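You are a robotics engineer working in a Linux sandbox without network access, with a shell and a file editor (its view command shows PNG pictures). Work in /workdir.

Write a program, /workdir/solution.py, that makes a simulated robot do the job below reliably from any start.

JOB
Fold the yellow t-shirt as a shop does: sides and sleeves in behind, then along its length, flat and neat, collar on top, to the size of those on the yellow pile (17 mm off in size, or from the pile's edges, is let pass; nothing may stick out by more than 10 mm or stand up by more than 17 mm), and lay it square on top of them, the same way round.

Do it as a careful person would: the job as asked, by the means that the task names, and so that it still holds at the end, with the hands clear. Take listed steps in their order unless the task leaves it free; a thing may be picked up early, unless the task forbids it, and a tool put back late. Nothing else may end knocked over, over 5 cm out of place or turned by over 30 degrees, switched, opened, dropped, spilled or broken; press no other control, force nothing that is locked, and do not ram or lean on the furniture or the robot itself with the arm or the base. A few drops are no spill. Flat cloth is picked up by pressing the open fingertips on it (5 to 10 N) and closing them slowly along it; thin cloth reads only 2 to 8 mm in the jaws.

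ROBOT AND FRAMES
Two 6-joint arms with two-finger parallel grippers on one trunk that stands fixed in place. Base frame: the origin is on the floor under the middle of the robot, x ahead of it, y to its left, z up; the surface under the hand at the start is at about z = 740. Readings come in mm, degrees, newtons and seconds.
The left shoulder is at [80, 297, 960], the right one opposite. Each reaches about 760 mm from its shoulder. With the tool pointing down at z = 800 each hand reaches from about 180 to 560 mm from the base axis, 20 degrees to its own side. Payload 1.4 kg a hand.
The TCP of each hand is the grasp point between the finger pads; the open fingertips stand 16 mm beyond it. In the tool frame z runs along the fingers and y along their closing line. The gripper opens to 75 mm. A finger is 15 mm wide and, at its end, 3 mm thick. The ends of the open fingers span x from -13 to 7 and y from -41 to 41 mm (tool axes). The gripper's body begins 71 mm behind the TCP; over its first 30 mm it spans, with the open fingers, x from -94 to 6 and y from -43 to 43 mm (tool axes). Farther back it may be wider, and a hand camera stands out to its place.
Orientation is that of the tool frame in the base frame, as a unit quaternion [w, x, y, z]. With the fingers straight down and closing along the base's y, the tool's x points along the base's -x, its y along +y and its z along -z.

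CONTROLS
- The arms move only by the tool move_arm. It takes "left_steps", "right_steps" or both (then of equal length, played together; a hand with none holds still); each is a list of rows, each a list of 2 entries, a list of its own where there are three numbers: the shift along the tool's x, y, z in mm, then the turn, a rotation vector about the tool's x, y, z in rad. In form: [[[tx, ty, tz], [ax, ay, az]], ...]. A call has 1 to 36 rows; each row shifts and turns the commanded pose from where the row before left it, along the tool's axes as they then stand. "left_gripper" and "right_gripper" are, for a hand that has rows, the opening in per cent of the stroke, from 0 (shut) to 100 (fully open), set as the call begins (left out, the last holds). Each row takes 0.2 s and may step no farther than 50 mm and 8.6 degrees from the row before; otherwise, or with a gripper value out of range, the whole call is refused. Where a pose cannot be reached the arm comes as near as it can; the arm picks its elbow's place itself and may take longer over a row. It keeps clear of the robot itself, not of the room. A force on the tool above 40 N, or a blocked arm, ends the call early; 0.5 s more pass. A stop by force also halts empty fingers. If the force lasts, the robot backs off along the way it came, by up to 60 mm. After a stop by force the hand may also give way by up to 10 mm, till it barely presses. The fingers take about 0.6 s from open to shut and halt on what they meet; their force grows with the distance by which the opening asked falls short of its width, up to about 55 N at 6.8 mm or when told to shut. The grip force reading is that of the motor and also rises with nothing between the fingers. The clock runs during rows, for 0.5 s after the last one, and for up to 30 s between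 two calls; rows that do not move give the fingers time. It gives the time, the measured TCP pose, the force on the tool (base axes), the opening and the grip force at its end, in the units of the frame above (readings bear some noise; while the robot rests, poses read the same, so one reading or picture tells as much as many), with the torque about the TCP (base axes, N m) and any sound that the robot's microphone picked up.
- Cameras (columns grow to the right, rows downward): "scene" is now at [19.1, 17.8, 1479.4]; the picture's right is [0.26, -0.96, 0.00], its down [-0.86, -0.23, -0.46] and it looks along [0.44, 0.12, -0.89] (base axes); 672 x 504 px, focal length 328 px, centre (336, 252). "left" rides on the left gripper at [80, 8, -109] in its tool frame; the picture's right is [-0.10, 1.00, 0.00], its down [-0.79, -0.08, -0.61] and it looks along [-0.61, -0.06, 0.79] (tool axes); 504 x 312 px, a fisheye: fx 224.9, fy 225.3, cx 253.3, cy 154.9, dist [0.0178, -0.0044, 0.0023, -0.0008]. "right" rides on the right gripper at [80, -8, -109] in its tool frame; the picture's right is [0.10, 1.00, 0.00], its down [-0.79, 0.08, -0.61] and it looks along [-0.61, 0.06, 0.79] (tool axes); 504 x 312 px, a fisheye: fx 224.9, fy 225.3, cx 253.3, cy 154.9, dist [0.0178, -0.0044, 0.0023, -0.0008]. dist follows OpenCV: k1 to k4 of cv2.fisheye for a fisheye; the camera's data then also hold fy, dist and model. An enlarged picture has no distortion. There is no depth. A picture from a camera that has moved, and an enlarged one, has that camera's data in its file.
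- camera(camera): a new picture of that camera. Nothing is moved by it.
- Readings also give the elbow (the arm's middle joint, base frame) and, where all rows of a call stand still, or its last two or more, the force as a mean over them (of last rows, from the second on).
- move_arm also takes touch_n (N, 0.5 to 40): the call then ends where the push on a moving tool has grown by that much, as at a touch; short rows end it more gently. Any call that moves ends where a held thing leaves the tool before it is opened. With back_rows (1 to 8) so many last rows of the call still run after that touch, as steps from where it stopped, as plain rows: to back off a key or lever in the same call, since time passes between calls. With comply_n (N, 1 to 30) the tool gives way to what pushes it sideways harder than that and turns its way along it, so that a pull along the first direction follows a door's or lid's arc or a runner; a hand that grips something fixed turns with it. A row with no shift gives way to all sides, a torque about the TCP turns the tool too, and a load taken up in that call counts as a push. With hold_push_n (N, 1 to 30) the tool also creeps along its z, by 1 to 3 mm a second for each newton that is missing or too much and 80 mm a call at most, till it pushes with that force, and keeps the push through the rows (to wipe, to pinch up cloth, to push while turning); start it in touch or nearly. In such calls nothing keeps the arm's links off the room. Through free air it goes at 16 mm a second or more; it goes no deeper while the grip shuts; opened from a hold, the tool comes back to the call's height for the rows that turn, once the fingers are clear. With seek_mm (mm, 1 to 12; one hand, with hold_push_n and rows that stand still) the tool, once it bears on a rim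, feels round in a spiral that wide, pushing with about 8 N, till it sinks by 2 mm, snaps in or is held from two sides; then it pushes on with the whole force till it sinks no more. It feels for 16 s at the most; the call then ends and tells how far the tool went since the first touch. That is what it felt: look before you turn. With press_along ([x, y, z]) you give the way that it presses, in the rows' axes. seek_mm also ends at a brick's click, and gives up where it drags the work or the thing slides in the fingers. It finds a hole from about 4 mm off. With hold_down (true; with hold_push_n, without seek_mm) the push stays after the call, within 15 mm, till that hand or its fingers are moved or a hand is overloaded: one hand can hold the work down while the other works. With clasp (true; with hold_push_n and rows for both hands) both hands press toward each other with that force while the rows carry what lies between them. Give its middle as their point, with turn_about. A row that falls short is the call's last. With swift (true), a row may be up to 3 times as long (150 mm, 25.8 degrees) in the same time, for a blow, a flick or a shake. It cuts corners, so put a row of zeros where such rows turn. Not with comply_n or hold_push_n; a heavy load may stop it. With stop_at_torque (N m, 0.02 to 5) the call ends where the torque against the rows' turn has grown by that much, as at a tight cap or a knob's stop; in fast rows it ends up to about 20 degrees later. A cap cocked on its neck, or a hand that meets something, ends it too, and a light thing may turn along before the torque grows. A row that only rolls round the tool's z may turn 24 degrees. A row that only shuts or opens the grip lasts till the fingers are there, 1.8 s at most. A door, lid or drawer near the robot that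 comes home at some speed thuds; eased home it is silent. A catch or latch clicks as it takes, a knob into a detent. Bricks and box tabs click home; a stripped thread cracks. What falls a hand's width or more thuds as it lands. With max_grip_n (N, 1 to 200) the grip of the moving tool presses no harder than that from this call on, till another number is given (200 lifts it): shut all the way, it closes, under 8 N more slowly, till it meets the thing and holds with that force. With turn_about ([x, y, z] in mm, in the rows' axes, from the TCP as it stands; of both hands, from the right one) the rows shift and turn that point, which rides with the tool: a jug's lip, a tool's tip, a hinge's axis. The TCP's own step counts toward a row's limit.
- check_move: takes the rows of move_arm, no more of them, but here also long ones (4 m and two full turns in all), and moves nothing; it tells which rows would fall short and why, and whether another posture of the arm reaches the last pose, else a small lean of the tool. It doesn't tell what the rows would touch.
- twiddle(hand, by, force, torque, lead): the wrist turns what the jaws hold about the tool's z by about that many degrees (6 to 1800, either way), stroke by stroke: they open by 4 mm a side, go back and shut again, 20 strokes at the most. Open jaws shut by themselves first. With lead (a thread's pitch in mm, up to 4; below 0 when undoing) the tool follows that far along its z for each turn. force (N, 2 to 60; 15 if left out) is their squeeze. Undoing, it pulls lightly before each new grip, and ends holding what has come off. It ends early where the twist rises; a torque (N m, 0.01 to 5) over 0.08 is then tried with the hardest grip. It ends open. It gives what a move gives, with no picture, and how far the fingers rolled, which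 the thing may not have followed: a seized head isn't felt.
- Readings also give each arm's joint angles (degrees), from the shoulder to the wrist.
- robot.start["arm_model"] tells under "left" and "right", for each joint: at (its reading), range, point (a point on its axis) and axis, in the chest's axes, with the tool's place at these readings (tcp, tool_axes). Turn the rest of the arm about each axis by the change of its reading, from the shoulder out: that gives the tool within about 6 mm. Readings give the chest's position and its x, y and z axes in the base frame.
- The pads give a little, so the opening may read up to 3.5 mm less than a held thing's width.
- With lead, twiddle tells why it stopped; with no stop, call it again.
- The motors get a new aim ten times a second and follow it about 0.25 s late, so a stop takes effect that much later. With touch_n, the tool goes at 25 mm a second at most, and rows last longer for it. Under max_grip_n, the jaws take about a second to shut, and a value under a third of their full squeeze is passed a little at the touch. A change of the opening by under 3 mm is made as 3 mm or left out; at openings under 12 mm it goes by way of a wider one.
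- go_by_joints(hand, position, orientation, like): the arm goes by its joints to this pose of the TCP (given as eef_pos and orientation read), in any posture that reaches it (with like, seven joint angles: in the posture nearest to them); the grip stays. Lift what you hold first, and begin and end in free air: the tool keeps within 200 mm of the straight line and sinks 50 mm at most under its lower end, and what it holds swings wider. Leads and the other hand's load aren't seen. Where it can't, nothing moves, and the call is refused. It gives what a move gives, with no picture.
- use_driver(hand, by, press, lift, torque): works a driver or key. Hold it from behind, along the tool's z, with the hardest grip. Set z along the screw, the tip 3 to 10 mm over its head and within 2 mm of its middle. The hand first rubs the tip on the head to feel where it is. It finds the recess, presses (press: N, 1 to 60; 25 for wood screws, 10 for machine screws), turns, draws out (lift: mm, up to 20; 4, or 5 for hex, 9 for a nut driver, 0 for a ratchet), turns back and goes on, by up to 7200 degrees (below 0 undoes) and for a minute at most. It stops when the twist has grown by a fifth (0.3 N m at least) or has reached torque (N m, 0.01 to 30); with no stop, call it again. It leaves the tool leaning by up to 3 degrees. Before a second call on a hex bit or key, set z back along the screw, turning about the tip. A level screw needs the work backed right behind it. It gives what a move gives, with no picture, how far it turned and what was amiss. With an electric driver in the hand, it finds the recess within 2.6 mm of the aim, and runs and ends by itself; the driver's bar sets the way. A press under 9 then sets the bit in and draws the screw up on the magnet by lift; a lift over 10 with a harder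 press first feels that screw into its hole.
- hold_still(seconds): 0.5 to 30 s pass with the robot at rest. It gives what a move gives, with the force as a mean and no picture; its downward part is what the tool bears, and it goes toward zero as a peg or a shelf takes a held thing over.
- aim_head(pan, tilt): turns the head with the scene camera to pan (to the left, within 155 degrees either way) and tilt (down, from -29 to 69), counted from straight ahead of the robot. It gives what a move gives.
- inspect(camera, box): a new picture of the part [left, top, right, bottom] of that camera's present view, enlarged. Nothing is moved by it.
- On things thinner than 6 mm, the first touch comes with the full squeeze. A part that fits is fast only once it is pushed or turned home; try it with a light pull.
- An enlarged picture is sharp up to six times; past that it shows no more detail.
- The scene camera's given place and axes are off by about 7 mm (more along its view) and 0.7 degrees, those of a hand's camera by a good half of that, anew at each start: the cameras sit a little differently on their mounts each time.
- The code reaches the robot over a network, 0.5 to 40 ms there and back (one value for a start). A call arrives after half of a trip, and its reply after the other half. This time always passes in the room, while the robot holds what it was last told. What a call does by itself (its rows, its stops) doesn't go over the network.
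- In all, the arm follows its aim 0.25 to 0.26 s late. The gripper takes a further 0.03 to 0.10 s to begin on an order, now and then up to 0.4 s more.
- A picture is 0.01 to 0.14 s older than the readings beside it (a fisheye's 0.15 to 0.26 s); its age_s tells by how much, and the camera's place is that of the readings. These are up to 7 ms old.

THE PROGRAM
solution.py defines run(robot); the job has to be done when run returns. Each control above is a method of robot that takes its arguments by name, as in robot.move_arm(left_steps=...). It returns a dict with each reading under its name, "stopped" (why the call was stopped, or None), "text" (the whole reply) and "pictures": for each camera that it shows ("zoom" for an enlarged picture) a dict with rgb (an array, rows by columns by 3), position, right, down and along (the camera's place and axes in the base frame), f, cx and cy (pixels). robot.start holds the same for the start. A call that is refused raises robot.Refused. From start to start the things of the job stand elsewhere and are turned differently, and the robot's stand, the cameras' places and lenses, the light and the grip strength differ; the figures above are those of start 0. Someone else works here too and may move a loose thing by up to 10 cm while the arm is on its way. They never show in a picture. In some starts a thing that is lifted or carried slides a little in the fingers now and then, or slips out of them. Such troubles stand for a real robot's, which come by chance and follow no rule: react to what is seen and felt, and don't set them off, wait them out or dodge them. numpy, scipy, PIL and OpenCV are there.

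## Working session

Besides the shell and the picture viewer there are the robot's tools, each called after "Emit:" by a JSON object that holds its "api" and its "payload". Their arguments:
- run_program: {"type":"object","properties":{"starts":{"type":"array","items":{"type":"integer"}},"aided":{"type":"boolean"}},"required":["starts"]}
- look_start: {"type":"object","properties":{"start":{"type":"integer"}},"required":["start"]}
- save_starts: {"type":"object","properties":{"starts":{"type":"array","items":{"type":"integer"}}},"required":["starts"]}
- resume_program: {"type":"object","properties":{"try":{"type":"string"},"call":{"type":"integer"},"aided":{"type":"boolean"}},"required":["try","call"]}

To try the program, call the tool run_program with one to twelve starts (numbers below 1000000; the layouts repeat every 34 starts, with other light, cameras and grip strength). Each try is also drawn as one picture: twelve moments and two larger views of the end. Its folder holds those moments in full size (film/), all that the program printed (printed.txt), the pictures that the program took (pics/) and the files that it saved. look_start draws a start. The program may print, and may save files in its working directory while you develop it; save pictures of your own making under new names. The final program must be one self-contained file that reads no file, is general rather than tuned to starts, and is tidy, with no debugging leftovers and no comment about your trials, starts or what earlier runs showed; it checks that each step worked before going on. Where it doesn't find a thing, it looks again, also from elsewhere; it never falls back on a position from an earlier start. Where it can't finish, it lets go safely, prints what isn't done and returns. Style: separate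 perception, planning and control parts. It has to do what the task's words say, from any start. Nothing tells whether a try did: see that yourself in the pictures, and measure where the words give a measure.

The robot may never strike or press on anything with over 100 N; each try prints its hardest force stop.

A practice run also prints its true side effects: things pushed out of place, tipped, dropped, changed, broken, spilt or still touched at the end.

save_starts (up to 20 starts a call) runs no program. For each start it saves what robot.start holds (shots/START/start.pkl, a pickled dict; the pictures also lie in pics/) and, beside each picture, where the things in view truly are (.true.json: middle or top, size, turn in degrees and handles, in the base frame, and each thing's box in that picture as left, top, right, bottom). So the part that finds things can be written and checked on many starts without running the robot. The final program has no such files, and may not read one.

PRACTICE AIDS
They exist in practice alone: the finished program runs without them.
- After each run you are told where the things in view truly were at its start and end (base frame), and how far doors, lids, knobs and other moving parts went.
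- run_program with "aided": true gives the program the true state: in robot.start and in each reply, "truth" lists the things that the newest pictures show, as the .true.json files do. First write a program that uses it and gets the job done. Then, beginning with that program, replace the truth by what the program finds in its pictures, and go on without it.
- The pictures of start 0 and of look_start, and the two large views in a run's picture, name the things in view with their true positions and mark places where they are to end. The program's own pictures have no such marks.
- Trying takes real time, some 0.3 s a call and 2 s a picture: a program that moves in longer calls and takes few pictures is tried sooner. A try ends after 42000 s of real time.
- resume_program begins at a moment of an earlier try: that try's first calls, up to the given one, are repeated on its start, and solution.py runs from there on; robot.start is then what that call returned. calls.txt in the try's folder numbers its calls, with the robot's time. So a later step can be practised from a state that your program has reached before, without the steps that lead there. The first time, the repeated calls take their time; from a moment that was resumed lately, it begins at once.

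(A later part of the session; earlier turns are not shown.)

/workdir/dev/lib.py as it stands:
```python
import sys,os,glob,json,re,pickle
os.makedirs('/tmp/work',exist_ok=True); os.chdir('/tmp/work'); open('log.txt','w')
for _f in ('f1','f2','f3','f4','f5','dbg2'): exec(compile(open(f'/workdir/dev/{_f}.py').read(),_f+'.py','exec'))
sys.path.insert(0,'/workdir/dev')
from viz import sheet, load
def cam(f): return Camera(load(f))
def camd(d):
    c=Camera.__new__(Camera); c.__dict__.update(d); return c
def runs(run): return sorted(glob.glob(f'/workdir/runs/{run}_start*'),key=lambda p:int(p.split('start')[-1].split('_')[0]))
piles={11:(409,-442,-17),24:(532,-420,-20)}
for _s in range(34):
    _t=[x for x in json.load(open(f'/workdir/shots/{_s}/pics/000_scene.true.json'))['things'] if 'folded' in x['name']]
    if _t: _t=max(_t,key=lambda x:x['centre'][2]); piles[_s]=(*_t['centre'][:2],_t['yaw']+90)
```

```bash
cd /workdir/dev; cat f3.py
```

```text
# ---------------------------------------------------------------- planning: the cloth

PARK = {"left": Goal(np.array([150.0, 540, 1000]), 70, 10, slack=1),
        "right": Goal(np.array([90.0, -540, 1000]), -82, 10, slack=1)}
THINNEST, THICKEST = 0.8, 13.0      # what the jaws read with cloth between them
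BOTH_LAYERS = 2.55                  # and at least with the shirt's front and back
GYRATION = 80.0                     # the folded shirt's radius of gyration
SWING_PIVOT = (240, 0)              # what it turns about if its folded end is pulled aside
SKEWS = {0: 0, 8: 1.5, 13: 2.5, 18: 4.5}   # how far askew a tow may end, and what that is reckoned to cost


def above(xy, height):
    return np.r_[xy, TABLE_Z + height]


@dataclass
class Pinch:
    """How cloth is taken up: the open fingertips press on it at the goal, and close."""
    goal: Goal
    opening: float = 40.0
    scoop: np.ndarray = None        # how the hand shifts while they close, if it is steered then
    least: float = THINNEST         # a thinner hold lacks a layer
    deeper: tuple = (0, 0, 0)       # how the goal shifts after a miss,
    wider: float = 6.0              # and how the opening grows
    thick: bool = False             # the fingers come down on many layers
    clear: tuple = (0, 0, 0)        # the way aside that frees a finger from under them

    def again(self):
        return replace(self, goal=self.goal.but(self.deeper), opening=self.opening + self.wider,
                       least=0.96 * self.least)


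@dataclass
class Hold:
    """A pinch that has taken, and how the hand then stood."""
    pinch: Pinch
    stance: Goal

    @property
    def xy(self):
        return self.stance.tip[:2]

    def finger(self, side):
        """Where the left (side 1) or right (side -1) finger came down."""
        goal = self.pinch.goal
        return goal.tip[:2] + side * self.pinch.opening / 2 * direction(goal.heading + 90)


class Turn:
    """Turns the open shirt on the table, held at the ends of a diagonal, till its collar points to the right."""

    stage = OPEN
    ANGLE, HEIGHT, DIAGONAL, STEPS = -84.0, 6.0, -42.0, 6
    SPOTS = {"left": [(30, 135)], "right": [(362, -165), (325, -205), (280, -185), (230, -135)]}
    LEANS = {"left": 5, "right": 20}

    def __init__(self, shirt, pile, chains):
        self.start, self.end = shirt.frame, self._place(shirt)
        self.frames = self._frames(pile)
        self.pinches = {hand: Pinch(self._easiest_goal(shirt, hand, chains[hand])) for hand in HANDS}
        self.pinches["left"].least = BOTH_LAYERS
        self.away = [{hand: UP * 55 for hand in HANDS}]

    @classmethod
    def _place(cls, shirt):
        return Frame.through(OPEN_MIDDLE, (np.clip(shirt.frame.put(OPEN_MIDDLE)[0], 470, 490), 165), cls.ANGLE)

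    @classmethod
    def is_needed(cls, shirt):
        off = np.linalg.norm(cls._place(shirt).put(OPEN_MIDDLE) - shirt.frame.put(OPEN_MIDDLE))
        return off > 70 or abs(shirt.frame.angle - cls.ANGLE) > 14

    def _frames(self, pile):
        """The shirt's places on its way: it is shifted mostly along the held diagonal, and keeps off the pile."""
        angles = np.linspace(self.start.angle, self.end.angle, self.STEPS + 1)
        ways = direction((angles[1:] + angles[:-1]) / 2 + self.DIAGONAL).T
        ease = [np.outer(way, way) + 0.12 * np.eye(2) for way in ways]
        rim, edge = cKDTree(along_outline(pile.put(rectangle(-6, 223, 95)), 10)), along_outline(OPEN_OUTLINE, 10)
        frames, middle = [self.start], self.start.put(OPEN_MIDDLE)
        for i, angle in enumerate(angles[1:-1]):
            middle = middle + ease[i] @ np.linalg.solve(sum(ease[i:]), self.end.put(OPEN_MIDDLE) - middle)
            places = [Frame.through(OPEN_MIDDLE, middle + (0, aside), angle) for aside in range(0, 121, 6)]
            frames.append(next((frame for frame in places if rim.query(frame.put(edge))[0].min() > 30), places[-1]))
            middle = frames[-1].put(OPEN_MIDDLE)
        return frames + [self.end]

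    def _way(self, goal):
        """The goals of a hand that starts at this one."""
        spot = self.start.local(goal.tip[:2])
        return [Goal(above(frame.put(spot), self.HEIGHT), goal.heading + frame.angle - self.start.angle, goal.lean,
                     slack=0.6 * (frame is not self.start)) for frame in self.frames]

    def _easiest_goal(self, shirt, hand, chain):
        options = []
        for spot in self.SPOTS[hand]:
            goals = [Goal(above(shirt.at(spot), 2), heading, self.LEANS[hand]) for heading in range(-100, 141, 20)]
            options.append(min(((chain.cost(self._way(goal)[::3]), goal) for goal in goals), key=lambda x: x[0]))
            note(f"  hold {hand} {spot} cost {options[-1][0]:.0f} heading {options[-1][1].heading}")
            if options[-1][0] < 25:
                break
        return min(options, key=lambda option: option[0])[1]

    def route(self, holds):
        ways = [self._way(replace(holds[hand].pinch.goal, tip=holds[hand].stance.tip)) for hand in HANDS]
        return [dict(zip(HANDS, goals)) for goals in zip(*ways)]


class Flip:
    """Lifts the shirt by the line of its first fold and lays it on its face, so that this side falls on its back."""

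    stage, end = FLAPPED, Frame.through(OPEN_MIDDLE, (530, 70), -135)
    SPOTS = {"left": (26, -96), "right": (394, -99)}
    STRETCH, LEAN = 16.0, 12.0
    LAYING = ((362, 380), (362, 352), (300, 320), (215, 240), (45, 42))      # how far short of the end, and how high

    def __init__(self, shirt):
        self.start, self.aim = shirt.frame, self.end.moved((0, -27))      # the hanging cloth lands beyond the aim
        self.pinches = {hand: Pinch(Goal(above(shirt.at(spot), 2), self.start.angle + 180, self.LEAN),
                                    least=BOTH_LAYERS, deeper=np.r_[3 * SIDE[hand] * self.start.u, 0])
                        for hand, spot in self.SPOTS.items()}
        self.away = [{hand: np.r_[12 * self.end.v, 55] for hand in HANDS}]

    def _line(self, holds, frame, height, slack=1.0):
        """Both hands on the fold's line of a shirt in this frame, holding it taut."""
        span = np.linalg.norm(holds["left"].xy - holds["right"].xy) + self.STRETCH
        spots = {"left": (26, 92), "right": (26 + span, 96)}
        return {hand: Goal(above(frame.put(spot), height), frame.angle + 180, self.LEAN, slack=slack)
                for hand, spot in spots.items()}

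    def rise(self, holds):
        low, top = self.start.moved((0, -152)), self.aim.moved((0, -self.LAYING[0][0]))
        route = [{hand: hold.pinch.goal.but(np.r_[20 * self.start.v, 60], slack=0.5) for hand, hold in holds.items()}]
        for shift, turn, height in (0.15, 0.1, 190), (0.5, 0.5, 310), (1, 1, self.LAYING[0][1]):
            middle = (1 - shift) * low.put(OPEN_MIDDLE) + shift * top.put(OPEN_MIDDLE)
            frame = Frame.through(OPEN_MIDDLE, middle, (1 - turn) * low.angle + turn * top.angle)
            route.append(self._line(holds, frame, height))
        return route

    def descent(self, holds):
        route = [self._line(holds, self.aim.moved((0, -short)), height) for short, height in self.LAYING[1:]]
        return route + [self._line(holds, self.aim, 14, 0.5)]


class SideFold:
    """Folds the second side and its sleeve over the shirt's back, to the width of the pile."""

    stage = STRIP
    WIDTHS, LENGTH = (188, 196), 400      # at the hem, and this far from it
    RIM = {"left": (16, -164.5), "right": (322, -251)}      # the hem's corner and the sleeve's end
    SLEEVE = 141.0                                          # from the fold to the sleeve's end, if it lies smooth
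    INSIDE, OPENING = 28.0, 42.0
    DROPS = {"left": 24.0, "right": 50.0}      # the heights at which they are let go
    RELEASE = {"left": 50.0, "right": 68.0}

    def __init__(self, shirt):
        self.start = start = shirt.frame
        self.far_edge = shirt.side_edge(start, 1, (10, self.LENGTH))
        u = np.array([0, self.LENGTH])
        hem, chest = start.at(u, np.polyval(line_fit(*self.far_edge), u) - self.WIDTHS)
        self.line = Frame(hem, start.angle + wrap(bearing(chest - hem) - start.angle))
        self.end = self.line.moved((0, FOLDED_WIDTH / 2))
        in_ridges = np.clip(self.SLEEVE + self.line.local(shirt.at(self.RIM["right"]))[1], 0, 25)
        self.slack = {"left": 0.0, "right": 0.8 * in_ridges}
        note(f"  ridges {in_ridges:.0f} R {-self.line.local(shirt.at(self.RIM['right']))[1]:.0f}")
        tips = {hand: above(shirt.at(spot) + (self.INSIDE - self.OPENING / 2) * start.v, 2)
                for hand, spot in self.RIM.items()}
        self.pinches = {
            "left": Pinch(Goal(tips["left"], start.angle + 180, 8), self.OPENING, deeper=np.r_[4 * start.v, 0]),
            "right": Pinch(Goal(tips["right"], start.angle + 180, 8, -2.5), self.OPENING, least=1.85,
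                           deeper=np.r_[6 * start.u + 4 * start.v, 0])}
        self.away = [{hand: np.r_[12 * start.v, 50] for hand in HANDS}]

    def _drawn_by(self, now, u):
        """How far closing the fingers has drawn the shirt toward them."""
        along, edge = now.side_edge(self.start, 1, (10, self.LENGTH))
        change = edge - np.interp(along, *self.far_edge)
        sound = np.abs(change) < 40
        note(f"  far edge moved {change[::43]}")
        return np.clip(np.polyval(line_fit(along[sound], change[sound]), u), -28, 5) if sound.sum() > 200 else 0.0

    def _arc(self, hand, hold, now):
        u, v = self.line.local(hold.finger(-1))
        drop, drawn = self.DROPS[hand], self._drawn_by(now, u)
        for share in 0.14, 0.32, 0.52, 0.72, 0.88, 1:
            radius = max(-v, 35) + self.slack[hand] * min(2 * share, 1)
            angle = share * (np.pi - np.arcsin((drop - 18) / radius))
            height = 8 + 10 * share + (0.8 + 0.2 * share ** 3) * radius * np.sin(angle)
            height = max(height, drop + 5) if 0.5 < share < 1 else height
            across = drawn - radius * np.cos(angle) - 3 * share - (self.OPENING / 2 + drawn) * (1 - share) ** 3
            yield replace(hold.pinch.goal, tip=above(self.line.at(u, across), height), tilt=0, slack=0.4)

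    def route(self, holds, now):
        arcs = [self._arc(hand, holds[hand], now) for hand in HANDS]
        return [dict(zip(HANDS, goals)) for goals in zip(*arcs)]


class LengthFold:
    """Lifts the collar end by the shoulders, draws the shirt to where there is room, and lays it over on the hem."""

    stage = PACKET
    LENGTH, DROP, RELEASE = 238.0, 55.0, 68.0      # the length along the cloth, which the bend shortens
    INSIDE, OPENING = 42.0, 54.0
    # Of each pinch: its height, lean and tilt, the wrist's least height, its scoop, and the thinnest sound hold.
    STANCES = {"left": (4, 33, 6, 0, 14, 2.35), "right": (3, 25, -3, 36, 0, 2.15)}
    DRAWN_TO, TRAIL = np.array([220.0, -50.0]), 240.0
    SLACK = {"left": 14.0, "right": -6.0}          # how far beyond the inner finger the cloth is in effect held
    # The way over, a low roll: the share of the distance past the fold, the height, and how the end points.
    LAYING = ((-0.27, 135, 80), (-0.05, 105, 120), (0.3, 88, 160), (0.65, 74, 175), (1, DROP, 180))

    def __init__(self, strip):
        self.start, self.fold = strip.frame, strip.length - self.LENGTH
        self.end = self._folded(self.start)
        self.across, self.pinches, self.held = {}, {}, {}
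        for hand, (height, lean, tilt, floor, scoop, least) in self.STANCES.items():
            side = -SIDE[hand]
            self.across[hand] = v = np.median(strip.sides[side][1][-35:-5]) - 17.5 * side
            tip = above(self.start.at(np.interp(v, *strip.collar_end) - self.INSIDE + self.OPENING / 2, v), height)
            goal = Goal(tip, wrap(self.start.angle - 90 * side), lean, tilt, 0.02, TABLE_Z + floor)
            self.pinches[hand] = Pinch(goal, self.OPENING, np.r_[-self.start.u, -1 / 7] * scoop, least,
                                       deeper=np.r_[-5 * self.start.u - 4 * side * self.start.v, 0])

    def _folded(self, hem):
        return Frame(hem.at(self.fold, 0), wrap(hem.angle + 180))

    @property
    def away(self):
        return [{hand: np.r_[10 * self.end.u + 12 * SIDE[hand] * self.end.v, 45] for hand in HANDS}]

    def _pair(self, frame, u, height, rise, spread=4.0, tilt=0.0):
        """Both hands on the collar end, which is at u in the frame and points up at the angle `rise`."""
        goals, middle = {}, np.mean(list(self.held.values()))
        for hand, pinch in self.pinches.items():
            ahead, up = (self.held[hand] - middle) * direction(rise)
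            tip = above(frame.at(u + ahead, self.across[hand] - SIDE[hand] * spread), height + up)
            goals[hand] = replace(pinch.goal, tip=tip, heading=pinch.goal.heading + wrap(frame.angle - self.start.angle),
                                  tilt=tilt * SIDE[hand], slack=0.3)
        return goals

    def draw(self, holds):
        """The route to where there is room, and the frame in which the hem's half is then expected."""
        self.held = {hand: self.start.local(hold.finger(SIDE[hand]))[0] + self.SLACK[hand]
                     for hand, hold in holds.items()}
        held = np.mean(list(self.held.values()))
        route = [self._pair(self.start, held + 20, 30, 10, 1, 3), self._pair(self.start, held + 34, 150, 40, tilt=3)]
        lifted = self.start.at(held + 34, 0)
        way = self.DRAWN_TO - lifted
        off = np.radians(wrap(self.start.angle - bearing(way)))
        for share in 0.33, 0.67, 1:
            swing = 2 * np.arctan(np.tan(off / 2) * np.exp(-share * np.linalg.norm(way) / self.TRAIL)) - off
            frame = Frame(lifted + share * way, self.start.angle + np.degrees(swing))
            route.append(self._pair(frame, 0, 150 + 35 * share, 50, tilt=3))
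        return route, frame.moved((95 - held, 0))

    def lay(self, hem):
        """The route that lays the collar end over on the hem's half, which lies in this frame."""
        self.end = self._folded(hem)
        radius = np.mean(list(self.held.values())) - self.fold
        last = np.sqrt(radius ** 2 - (self.DROP - 25) ** 2)
        route = [self._pair(hem, hem.local(self.DRAWN_TO)[0] - 12, 180, 60)]
        return route + [self._pair(hem, self.fold - share * last, height, rise) for share, height, rise in self.LAYING]


class EdgePull:
    """Pulls the folded shirt with the right hand, which holds all layers of its left (1) or right (-1) side."""

    stage = PACKET
    OPENING, OUTSIDE, RELEASE = 54.0, 11.0, 30.0
    ON_TABLE, ON_PILE = (TABLE_Z, 14, 14), (PILE_TOP_Z + 3, 6, 22)      # ground, tilt, scoop

    def __init__(self, packet, start, end, side, at, on_pile, lean=10):
        """One finger comes down on the cloth; the other, beside it and lower, slides under it as the jaws close."""
        self.start, self.end, self.side = start, end, side
        self.ground, tilt, scoop = self.ON_PILE if on_pile else self.ON_TABLE
        half, rise = (self.OPENING / 2 + np.array([0, 3])) * direction(tilt)
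        tip = np.r_[start.at(at, packet.side_at(side, at) - side * (half - self.OUTSIDE)), self.ground + rise]
        self.pinches = {"right": Pinch(Goal(tip, start.angle, lean, -side * tilt, floor=self.ground + 36), self.OPENING,
                                       scoop=np.r_[-side * scoop * start.v, 0.7 * (2 - rise)], least=4.3,
                                       deeper=np.r_[2 * side * start.v, 0] * on_pile, wider=4 * on_pile, thick=True,
                                       clear=np.r_[30 * side * start.v, 0])}
        self.away = [{"right": np.r_[side * out * end.v, up]} for out, up in ((10, 25), (48, 80))]

    def _holding(self, hold, xy, z, angle, tilt):
        """The hand's goal while the held edge runs at this angle."""
        heading = hold.stance.heading + angle - self.start.angle
        return {"right": Goal(np.r_[xy, z], heading, hold.stance.lean, -self.side * tilt, floor=self.ground + 16, firm=1)}


def arc_frame(start, end, share):
    """The frame that far along the one steady curve which leads from start to end."""
    turn, chord = wrap(end.angle - start.angle), end.origin - start.origin
    length = share * np.linalg.norm(chord) * np.sinc(share * turn / 360) / np.sinc(turn / 360)
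    return Frame(start.origin + length * direction(bearing(chord) + turn * (share - 1) / 2), start.angle + share * turn)


class Slide(EdgePull):
    """Pulls the folded shirt along one steady curve, low over the table or the pile."""

    def __init__(self, packet, start, end, side, at, on_pile, lean=10):
        super().__init__(packet, start, end, side, at, on_pile, lean)
        self.lift, self.tilt, self.step = (10, 10, 10) if on_pile else (21, 18, 24)

    def route(self, hold):
        grip, z = self.start.local(hold.xy), hold.stance.tip[2] + self.lift
        count = int(np.linalg.norm(self.end.put(grip) - hold.xy) / self.step) + 1
        frames = [arc_frame(self.start, self.end, share) for share in np.linspace(0, 1, count + 1)]
        heights = [z] * count + [min(z, hold.stance.tip[2] + 13)]
        return [self._holding(hold, frame.put(grip), height, frame.angle, self.tilt) for frame, height in zip(frames, heights)]


def overreach(reach, easy):
    """The cost of reaching beyond what is easy: the hand then has to lean more and more."""
    return (np.maximum(reach - easy, 0) / 65) ** 4


class Steering:
    """Finds the hand's path onto the pile along which the tail, following like a trailer, comes to its place too."""

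    GRIP, TAIL = (50, -70), (200, 68)      # the corner by which the folded shirt is towed, and the one across from it
    SAG, SPAN = (-17, 9), 213.0            # how far from the grip the hanging cloth is in effect held; its length
    ASIDE = (-8, -8)                       # how far beside the shirt's place the tow aims
    HEIGHTS = (14, 26, 40, 58, 280, 330, 410), (58, 76, 96, 100, 100, 76, 24)      # by the distance left
    SHARES = np.linspace(0, 1, 25)
    BOWS = np.array([(a, b) for a in np.arange(-150, 151, 15.0) for b in np.arange(-180, 91, 10.0)])

    def __init__(self, place, base, grip=GRIP):
        self.end, self.base, grip = place.moved(self.ASIDE), base, np.add(grip, self.SAG)
        self.goal, self.tail_goal, self.diagonal = self.end.put(grip), self.end.put(self.TAIL), bearing(self.TAIL - grip)

    def left(self, hand):
        return np.linalg.norm(hand - self.goal, axis=-1)

    def trail(self, paths, tail, drift=1):
        """Where the tail is at each point of the hand's paths. The lifted corner makes it drift to one side."""
        tails, left = [np.broadcast_to(tail, paths[:, 0].shape)], self.left(paths[:, 1:])
        rise = np.interp(left, *self.HEIGHTS) - np.interp(left, (15, 190), (52, -18))
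        reaches = np.sqrt(self.SPAN ** 2 - rise ** 2)
        steps = np.linalg.norm(np.diff(paths, axis=1), axis=2)
        turns = drift * np.interp(left, (170, 210), (-2.5, -12)) * steps / reaches
        for hand, reach, turn in zip(paths.swapaxes(0, 1)[1:], reaches.T, turns.T):
            way = tails[-1] - hand
            tails.append(hand + (np.minimum(reach, np.linalg.norm(way, axis=1)) * direction(bearing(way) + turn)).T)
        return np.stack(tails, 1)

    def steer(self, hand, tail):
        """The best of many bowed paths, and its cost. A pull too far off the diagonal would crease the shirt."""
        s, chord = self.SHARES[:, None], self.goal - hand
        bows = self.BOWS * min(np.linalg.norm(chord) / 250, 1) ** 0.5
        offsets = 3 * s * (1 - s) * (bows[:, None, :1] * (1 - s) + bows[:, None, 1:] * s)
        paths = hand + s * chord + offsets * direction(bearing(chord) - 90)
        tails, steps = self.trail(paths, tail), np.diff(paths, axis=1)
        slip = wrap(bearing(steps) - bearing(paths - tails)[:, :-1])
        allowed = np.interp(self.left(paths[:, 1:]), (10, 50), (5, 30))
        strain = ((slip + 8) / 22) ** 2 + ((slip - np.clip(slip, -32, allowed)) / 6) ** 2
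        reach = np.linalg.norm(paths - self.base, axis=2).max(1)
        miss = (tails[:, -1] - self.tail_goal) @ direction(self.end.angle + self.diagonal + 90)
        costs = (miss / 3.5) ** 2 + (strain * np.linalg.norm(steps, axis=2)).sum(1) / 150 + overreach(reach, 560)
        probe(self, miss=miss[costs.argmin()], slip=slip[costs.argmin(), ::4], bows=bows[costs.argmin()], reach=reach[costs.argmin()])
        return paths[costs.argmin()], float(costs.min())

    def cost(self, start):
        """How hard it is to tow the shirt from this frame."""
        return self.steer(start.put(self.GRIP), start.put(self.TAIL))[1]


class Tow(EdgePull):
    """Draws the folded shirt onto the pile by a corner, lifted high enough not to push the pile along."""

    LOOKS, LAST = (210, 165, 125, 90), (58, 40, 26, 14)      # distances left: for looks at the tail, and at the end
    PARALLAX = (5, 1.5)                                      # how far the print of the held shirt seems to lie off

    def __init__(self, packet, start, place, base, on_pile):
        self.place, self.steering, self.hold, self.angle = place, Steering(place, base), None, start.angle
        super().__init__(packet, start, self.steering.end, -1, Steering.GRIP[0], on_pile)

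    @staticmethod
    def near_tail(u, v):
        return (np.abs(u - Steering.TAIL[0]) < 75) & (v > 10)

    def _goal(self, xy, height):
        return self._holding(self.hold, xy, TABLE_Z + height, self.angle, np.interp(height, (24, 58), (18, 24)))

    def begin(self, hold):
        """The route that lifts the corner, and the distances left at which the legs of the tow end."""
        self.hold, grip = hold, self.start.local(hold.xy)
        self.steering = Steering(self.place, self.steering.base, grip)
        hand = self.start.put(grip + Steering.SAG)
        left = self.steering.left(hand)
        heights = hold.stance.tip[2] - TABLE_Z + 15, np.interp(left, *Steering.HEIGHTS)
        note(f"  tow grip {grip} left {left:.0f} turn {self.end.angle - self.start.angle:.0f} clamp {hold.stance.heading - self.start.angle:.0f} {hold.stance.lean:.0f}")
        onward = hand + 8 * direction(self.start.angle + self.steering.diagonal + 180)
        return ([self._goal(hand, heights[0]), self._goal(onward, max(heights))],
                [look for look in self.LOOKS if look < left - 30] + [self.LAST[-1]])

    def leg(self, hand, shirt, until):
        """The route till this distance is left, and the frame in which the tail is then expected."""
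        steering, tail = self.steering, shirt.put(Steering.TAIL)
        path, cost = steering.steer(hand, tail)
        note(f"  leg to {until} hand {self.end.local(hand) - self.end.local(steering.goal)} tail {self.end.local(tail) - Steering.TAIL} dist {np.linalg.norm(tail - hand):.0f} cost {cost:.1f} {steering.probe}")
        left = np.minimum.accumulate(steering.left(path))
        tails = steering.trail(path[None], tail)[0]
        swing = np.unwrap(bearing(steering.trail(path[None], tail, drift=0)[0] - path), period=360)
        swing -= swing[0]
        angles = self.angle + swing + steering.SHARES * wrap(self.end.angle - self.angle - swing[-1])
        first = max(until, self.LAST[0])
        marks = np.r_[np.linspace(left[0], first, int(max(left[0] - first, 0) / 24) + 2)[1:], self.LAST[1:]]
        route = []
        for mark in marks[(marks >= until) & (marks < max(left[0], until + 1))]:
            *points, self.angle = (np.interp(-mark, -left, values) for values in (*path.T, *tails.T, angles))
            hand, tail = np.reshape(points, (2, 2))
            route.append(self._goal(hand, np.interp(mark, *Steering.HEIGHTS)))
        angle = self.angle + wrap(bearing(tail - hand) - steering.diagonal - self.angle)
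        return route, Frame.through(Steering.TAIL, tail, angle)

    def lying(self, hand):
        """The shirt's frame if it was let go with the hand here."""
        return Frame.through(Steering.GRIP, hand, self.angle)

    def finish(self, hand, printed):
        """The last pull along the diagonal, by what the print (if it was seen) shows to be missing."""
        way = -direction(self.steering.diagonal)
        off = offset(printed, self.end)[0] - self.PARALLAX if printed else -self.LAST[-1] * way
        length = np.clip(-(off * way) @ (2, 1) / (way ** 2 @ (2, 1)), 0, 35)
        note(f"  finish off {off} pull {length:.0f}")
        return [self._goal(hand + length * rotated(way, self.end.angle), Steering.HEIGHTS[1][0])]


def gap_between(a, b):
    """The room between two folded shirts, below zero where they overlap."""
    rim = a.put(along_outline(PACKET.outline, 10))
    beyond = np.abs(b.local(rim) - FOLDED_MIDDLE) - (FOLDED_LENGTH / 2, FOLDED_WIDTH / 2)
    return np.where(beyond.max(1) < 0, beyond.max(1), np.linalg.norm(np.maximum(beyond, 0), axis=1)).min()


def pull_point(start, end, v=-55.0):
    """Where along the line v the folded shirt has to be pulled to follow the steady curve from start to end."""
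    turn, chord = wrap(end.angle - start.angle), end.put(FOLDED_MIDDLE) - start.put(FOLDED_MIDDLE)
    ahead, aside = direction(bearing(chord) - start.angle - turn / 2)
    lever = GYRATION ** 2 * np.radians(turn) / (np.linalg.norm(chord) + 1e-6)
    return FOLDED_MIDDLE[0] + lever * aside + (v + lever * ahead) * ahead / min(aside, -0.05)


def tow_starts(start, place, steering):
    """Frames close beside the pile that the folded shirt can be slid to, and then be towed from."""
    for turn in range(-10, 46, 5):
        for way in range(30, 101, 7):
            for distance in range(200, 400, 10):
                grip = steering.goal + distance * direction(steering.end.angle + way)
                frame = Frame.through(Steering.GRIP, grip, steering.end.angle + turn)
                passing = (gap_between(arc_frame(start, frame, share), place) > 14 for share in (0.7, 0.8, 0.9))
                if gap_between(frame, place) > 22 and all(passing):
                    yield frame
                    break


def plan_approach(packet, place, base, eagerness):
    """The tow to this place on the pile, or the slide that has to come before it. Eagerness counts for the tow.

    Where the arm can't reach far enough for a tow that ends square, it ends askew: so that one more pull, at the
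    folded end, swings the shirt into its place.
    """
    options, start = [], packet.frame
    for skew, bother in SKEWS.items():
        if options and min(cost for cost, _ in options) < bother - eagerness:
            break
        aim = place.moved((0, 0), skew, SWING_PIVOT)
        steering = Steering(aim, base)
        options.append((bother + steering.cost(start) - eagerness, Tow(packet, start, aim, base, False)))
        probe(options[-1][1], skew=skew, cost=options[-1][0])
        for frame in tow_starts(start, place, steering):
            wanted = pull_point(start, frame)
            at = np.clip(wanted, 45, 160)
            reaches = np.linalg.norm(frame.put([(at, -55), Steering.GRIP]) - base, axis=1)
            near_robot = max(230 - frame.put(PACKET.outline)[:, 0].min(), 0)
            cost = overreach(reaches, (580, 515)).sum() + near_robot / 10 + min(abs(wanted - at) / 25, 4)
            slide = Slide(packet, start, frame, -1, at, False, np.interp(reaches[0], (600, 660), (10, 22)))
            options.append((bother + steering.cost(frame) + cost, slide))
            probe(slide, skew=skew, at=at, wanted=wanted, reaches=reaches, cost=options[-1][0], **steering.probe)
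    return min(options, key=lambda option: option[0])[1]


def misfit(shift, turn):
    """How far the folded shirt's ends and sides lie from the pile's, if it is off by this shift and turn."""
    return np.abs(shift) + 0.3 * np.multiply.outer(np.abs(np.radians(turn)), (FOLDED_WIDTH, FOLDED_LENGTH))


def offset(frame, place):
    """The shift of the folded shirt's middle from its place, and its turn."""
    return place.local(frame.put(FOLDED_MIDDLE)) - FOLDED_MIDDLE, wrap(frame.angle - place.angle)


def plan_nudge(packet, start, place, base, give=5.0):
    """The slide on the pile that best squares the shirt up, or else a tow. The held edge gives before the rest follows."""
    (shift, turn), lengths, options = offset(start, place), np.arange(0, 101.0), []
    for side in 1, -1:
        for at in range(50, 171, 5):
            lever = np.array([at - FOLDED_MIDDLE[0], 60 * side])
            for slant in np.linspace(0, 1, 6):
                way = 90 * side + slant * wrap(bearing(lever) - 90 * side)
                turns = lengths * np.degrees(lever @ direction(way - 90)) / GYRATION ** 2
                ways = direction(way + turn + turns / 2).T
                costs = np.linalg.norm(misfit(shift + lengths[:, None] * ways, turn + turns), 4, axis=1) + 0.03 * lengths
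                i = costs.argmin()
                end = place.moved(shift + (lengths[i] + give) * ways[i], turn + turns[i], FOLDED_MIDDLE)
                options.append((costs[i], end, side, at))
    cost, end, side, at = min(options, key=lambda option: option[0])
    if cost < 40:
        return Slide(packet, start, end, side, at, True)
    on_pile = (np.abs(offset(start.moved((-62, -94)), place)[0]) < (115, 95)).all()
    return Tow(packet, start, place, base, on_pile)


def place_on(pile, packet):
    """The frame in which the folded shirt lies square on the pile."""
    return Frame.through((np.clip(packet.length, 220, 240) / 2, 0), pile.put(PILE_MIDDLE), pile.angle)


def plan_overlook(pile, chain):
    """The goal from which the right hand's camera sees all of the pile between the open fingers."""
    goal = Goal(np.r_[pile.at(65, -18), PILE_TOP_Z + 185], pile.angle, -10, slack=0.3)
    lean = chain.goal(chain.solve(goal)[0], goal).lean
    return goal.but(np.r_[-np.clip(3 * (lean - goal.lean), 0, 70) * pile.u, 0])
```

```bash
cd /workdir/dev; cat f5.py; cat t73.py; cat t70.py; cat t71.py; cat ends.py
```

```text
# ---------------------------------------------------------------- the job

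class Job:
    """Does one step after the other, and looks after each what has become of the shirt."""

    SQUARE, PASSABLE, SIZE_SLACK = 13.5, 17.0, 17.0      # how far off is left alone, let pass, and allowed in size
    OVERHANG = 400.0                                     # the area that may seem to lie beyond the pile

    def __init__(self, robot):
        self.eyes, self.hands = Eyes(robot), Hands(robot)
        self.right = self.hands.arms["right"]
        self.undone = "the shirt isn't folded"

    def do(self):
        self.hands.park()
        packet = self.fold(self.eyes.search([(OPEN, range(-180, 180, 4))]))
        self.undone = "the shirt is folded, but isn't on the pile"
        packet, overlook, lying = self.bring_to_pile(packet)
        self.undone = "the shirt is folded and on the pile, but not square on it"
        lying = self.square_up(packet, overlook, lying)
        self.hands.park()
        if self.look_for_print(packet, lying, 45) is None:
            raise Setback("with the hands clear, it isn't seen there")
        self.undone = "the shirt is on the pile, but hasn't the pile's size"
        if max(abs(packet.length - FOLDED_LENGTH), abs(packet.width - FOLDED_WIDTH)) > self.SIZE_SLACK:
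            raise Setback(f"it measures {packet.length:.0f} by {packet.width:.0f} mm")

    def recover(self, setback):
        print(f"Looking again: {setback}.")
        self.hands.put_back()
        self.hands.park()

    def attempt(self, shirt, plan, step):
        """Take the shirt up and do the step. Gives the shirt as it is seen afterwards."""
        places = [(plan.stage, plan.end), (shirt.stage, shirt.frame)]
        try:
            step(shirt, plan, self.take(shirt, plan))
            self.hands.park()
            places[0] = plan.stage, plan.end
        except Setback as setback:
            self.recover(setback)
            places.reverse()
        return self.eyes.find(places)

    def take(self, shirt, plan):
        self.hands.hover(plan.pinches)
        self.eyes.check_unmoved(shirt.view)
        for hand in plan.pinches:
            self.hands.find_bearings(hand, shirt.field, shirt.stage.z)
        return self.hands.pinch(plan.pinches)

    def fold(self, shirt):
        for _ in range(9):
            if shirt.stage is STRIP:
                shirt = self.attempt(shirt, LengthFold(shirt), self.fold_length)
            elif shirt.stage is FLAPPED:
                shirt = self.attempt(shirt, SideFold(shirt), self.fold_side)
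            elif Turn.is_needed(shirt):
                shirt = self.attempt(shirt, Turn(shirt, self.eyes.pile, self.hands.chains), self.turn)
            else:
                shirt = self.attempt(shirt, Flip(shirt), self.flip)
            if shirt.stage is PACKET:
                return shirt
        raise Setback(f"it is still {shirt.stage.name} after several tries")

    def turn(self, _, plan, holds):
        self.hands.carry(plan.route(holds), 25)
        self.hands.release(plan.away)

    def flip(self, _, plan, holds):
        self.hands.carry(plan.rise(holds), 35)
        self.hands.carry(plan.descent(holds), 25)
        self.hands.release(plan.away)

    def fold_side(self, shirt, plan, holds):
        self.hands.carry(plan.route(holds, self.eyes.glimpse(shirt.stage, shirt.frame)), 22)
        self.hands.release(plan.away, plan.RELEASE)

    def fold_length(self, strip, plan, holds):
        route, hem = plan.draw(holds)
        self.hands.carry(route, 22)
        hem = self.eyes.follow(strip, lambda u, v: u < 105, hem, 45, 21) or hem
        self.hands.carry(plan.lay(hem), 22)
        self.hands.release(plan.away, dict.fromkeys(HANDS, plan.RELEASE))

    def slide(self, _, plan, holds):
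        self.hands.carry(plan.route(holds["right"]), 30)
        self.hands.release(plan.away, {"right": plan.RELEASE})

    def tow(self, packet, plan, holds):
        route, legs = plan.begin(holds["right"])
        self.hands.carry(route, 25)
        shirt = plan.start
        for until in legs:
            route, shirt = plan.leg(self.right.tip[:2], shirt, until)
            self.hands.carry(route, 30)
            state(self.hands.motion, f"left {until}", ["right"])
            if until in plan.LOOKS:
                shirt = self.eyes.follow(packet, plan.near_tail, shirt, 30, 14) or shirt
        printed = self.look_for_print(packet, plan.end, 45)
        self.hands.carry(plan.finish(self.right.tip[:2], printed), 10)
        self.hands.release(plan.away, {"right": plan.RELEASE})

    def look_for_print(self, packet, guess, reach):
        around = guess.put(rectangle(-30 - reach, 255 + reach, 155 + reach))
        return packet.find_print(self.eyes.close_up(around, PILE_TOP_Z + PRINT_HEIGHT), guess, reach)

    def bring_to_pile(self, packet):
        """Gives the folded shirt as it was last measured, the overlook, and about where the shirt now lies."""
        overlook = None
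        for attempt in range(8):
            if not self.eyes.measure_pile(packet):
                continue
            if overlook is None or misfit(*offset(self.eyes.pile, overlook.mapped)).max() > 14:
                overlook = Overlook(self.hands, self.eyes.pile, packet)
            plan = plan_approach(packet, place_on(overlook.mapped, packet), self.right.chain.base, 2.5 + 4 * attempt)
            note(f"PLAN {type(plan).__name__} {getattr(plan, 'probe', '')} to {plan.end.put(FOLDED_MIDDLE)} {plan.end.angle:.0f}")
            if isinstance(plan, Slide):
                packet = self.attempt(packet, plan, self.slide)
                continue
            try:
                self.eyes.check_unmoved(self.eyes.pile_view)
                holds = self.take(packet, plan)
                overlook.recall()
                self.tow(packet, plan, holds)
                return packet, overlook, plan.end
            except Setback as setback:
                lying = plan.lying(self.right.tip[:2]) if plan.hold else packet.frame
                self.recover(setback)
            if gap_between(lying, overlook.mapped) < -25:
                return packet, overlook, lying
            packet = self.eyes.find([(PACKET, lying)])
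        raise Setback("it can't be brought there")

    def locate(self, packet, overlook, guess):
        """The frame of the shirt on the pile: from the overlook, or else with the scene camera's help."""
        found = overlook.find(packet, guess)
        if found is None:
            self.hands.park()
            printed = self.look_for_print(packet, guess, 100)
            found = printed and (overlook.find(packet, printed) or printed)
        if found is None:
            raise Setback("it can't be made out there")
        note(f"SURVEY {offset(found, place_on(overlook.pile, packet))} misfit {misfit(*offset(found, place_on(overlook.pile, packet)))}")
        return found

    def nudge(self, packet, start, place):
        """Pull the shirt on the pile toward its place. Gives the frame in which it is then expected."""
        plan = plan_nudge(packet, start, place, self.right.chain.base)
        step = self.slide if isinstance(plan, Slide) else self.tow
        note(f"NUDGE side {plan.side} at {start.local(plan.pinches['right'].goal.tip[:2])} by {offset(plan.end, start)}")
        try:
            self.hands.hover(plan.pinches)
            step(packet, plan, self.hands.pinch(plan.pinches))
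        except Setback as setback:
            self.recover(setback)
            return start
        return plan.end

    def square_up(self, packet, overlook, guess):
        place = place_on(overlook.pile, packet)
        found = self.locate(packet, overlook, guess)
        for _ in range(4):
            if misfit(*offset(found, place)).max() > self.SQUARE:
                found = self.locate(packet, overlook, self.nudge(packet, found, place))
        off = misfit(*offset(found, place)).max()
        if off > self.PASSABLE:
            raise Setback(f"an edge lies {off:.0f} mm off")
        if overlook.overhang() > self.OVERHANG:
            raise Setback("cloth sticks out beyond the pile")
        return found


def run(robot):
    job = Job(robot)
    try:
        job.do()
    except (Setback, robot.Refused) as setback:
        print(f"Not done: {job.undone} ({setback}).")
        for step in job.hands.put_back, job.hands.put_back, job.hands.park:
            with contextlib.suppress(Setback, robot.Refused):
                step()
exec(open('/workdir/dev/lib.py').read())
import ast
def truth_pose(s):
    T=s['truth']; top=T['top']; slab=Frame(top[0][:2],top[1]); t=T['shirt']
    c=slab.local(np.array(t['corners'])[:,:2]); c=c[np.argsort(np.arctan2(c[:,1],c[:,0]))]
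    neck=slab.local(t['neck'][:2]); cen=slab.local(t['centre'][:2])
    a=[bearing(c[3]-c[0])-90, bearing(neck-(c[0]+c[3])/2), bearing((c[1]+c[2]-c[0]-c[3]))]
    return cen,np.array(a),c,neck
def data(rs=('031','032','033','034','035','036')):
  for r in rs:
    for d in runs(r):
        bs=sorted(glob.glob(d+'/bare*.pkl'))
        if not bs: continue
        b=pickle.load(open(bs[-1],'rb'))
        for f in sorted(glob.glob(d+'/survey*.pkl')):
            s=pickle.load(open(f,'rb'))
            if 'shirt' in s['truth'] and 'top' in s['truth']: yield d.split('start')[-1]+'-'+f[-5],b,s
if __name__=='__main__':
  R=[]
  for n,b,s in data():
    cen,a,c,neck=truth_pose(s)
    if not s['found'] or np.abs(cen).max()>45: continue
    pile=Frame(*s['pile']); o=pile.local(Frame(*s['found']).put(FOLDED_MIDDLE))-PILE_MIDDLE; an=wrap(s['found'][1]-pile.angle)
    R.append(np.r_[o-cen,an-a,an-a.mean()]); print(n,cen,a,'|',o-cen,round(an-a.mean(),1))
  R=np.array(R); print(len(R),R.mean(0),R.std(0))
import glob,re,subprocess
for r in ('030','031','032','033','034','035'):
    out=subprocess.run(['python3','ends.py',r],capture_output=True,text=True).stdout
    for blk in out.split('== ')[1:]:
        name=blk.split('\n')[0].strip(); tops=[l.strip() for l in blk.split('\n') if l.strip().startswith('top')]
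        L=open(f'/workdir/runs/{name}/log.txt').read()
        nud=re.findall(r'NUDGE (.*?)\n(.*?)SURVEY',L,re.S)
        for i,(n,body) in enumerate(nud):
            if i+1<len(tops):
                land=re.findall(r"landed .*?\]\), ([\d.]+),",body)
                print(name,re.sub(r'\s+',' ',n.replace('array',''))[:62],land); print('     ',tops[i][:125]); print('     ',tops[i+1][:125])
exec(open('/workdir/dev/lib.py').read())
import time
base=np.array([60.,-300])
class P: 
    length=229
    def side_at(s,side,u): return 94.5*side
P=P()
SWING_PIVOT=eval(sys.argv[1]); SKEWS=eval(sys.argv[2])
for k in eval(sys.argv[3]):
  x,y,a=piles[k]; place=Frame.through(FOLDED_MIDDLE,np.array([x,y]),a); P.frame=Frame.through(FOLDED_MIDDLE,np.array([422.,52]),24)
  t=time.time(); p=plan_approach(P,place,base,2.5); t=time.time()-t
  o=f"{k} {piles[k]} {type(p).__name__} skew {p.probe['skew']} cost {p.probe['cost']} t {t:.1f}"
  if isinstance(p,Slide):
    o+=f" at {p.probe['at']}/{p.probe['wanted']:.0f} r {p.probe['reaches'].round()} {p.probe['reach']:.0f} slip {p.probe['slip'].round()} to {p.end.put(FOLDED_MIDDLE)} {p.end.angle:.0f}"; P.frame=p.end; p=plan_approach(P,place,base,6.5); o+=f" | {type(p).__name__} {p.probe}"
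  if 1:
    n=plan_nudge(P,p.place,place,base); o+=f" | {type(n).__name__} {p.place.local(n.pinches['right'].goal.tip[:2])} -> {offset(n.end,place)}"
  print(o)
import sys,glob,re,ast,numpy as np
# ends.py RUN : truth in the frame of the top slab at each survey
np.set_printoptions(precision=0,suppress=True,linewidth=200)
def rot(a): a=np.radians(a); return np.array([[np.cos(a),np.sin(a)],[-np.sin(a),np.cos(a)]])
for d in sorted(glob.glob(f'/workdir/runs/{sys.argv[1]}_start*'),key=lambda p:int(p.split('start')[-1])):
    print('==',d.split('/')[-1]); top=top0=None; T=None
    for l in open(d+'/log.txt'):
        m=re.match(r'\s+SLAB top (.*)',l)
        if m: top=ast.literal_eval(m.group(1)); top0=top0 or top
        m=re.match(r'\s+TRUTH top (\d+) centre (\[.*?\]) corners (\[\[.*?\]\]) neck (\[.*?\]|None)',l)
        if m: T=[ast.literal_eval(x) for x in m.groups()]
        if l.startswith('folded:') and T: print('   table top',T[0]-740,'mid',T[1][2]-740, re.search(r'end \d+ width \d+',l).group(0))
        if l.startswith('SURVEY') and T:
            loc=lambda p:(np.array(p)[...,:2]-top[0][:2])@rot(top[1]).T
            c=loc(T[2]); z=np.array(T[2])[:,2]; o=np.argsort(np.arctan2(c[:,1],c[:,0])); c=c[o]; z=z[o]
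            s=re.findall(r'-?[\d.]+',l)[:3]
            print('   top',T[0]-782,'mid',T[1][2]-782,'c',loc(T[1]),'corners',' '.join(f'({a:.0f},{b:.0f},{k-782})' for (a,b),k in zip(c,z)),'neck',loc(T[3]),T[3][2]-782,'| survey',[round(float(x)) for x in s],'slab',((np.array(top[0])-top0[0])[:2]@rot(top0[1]).T),top[1]-top0[1])
```

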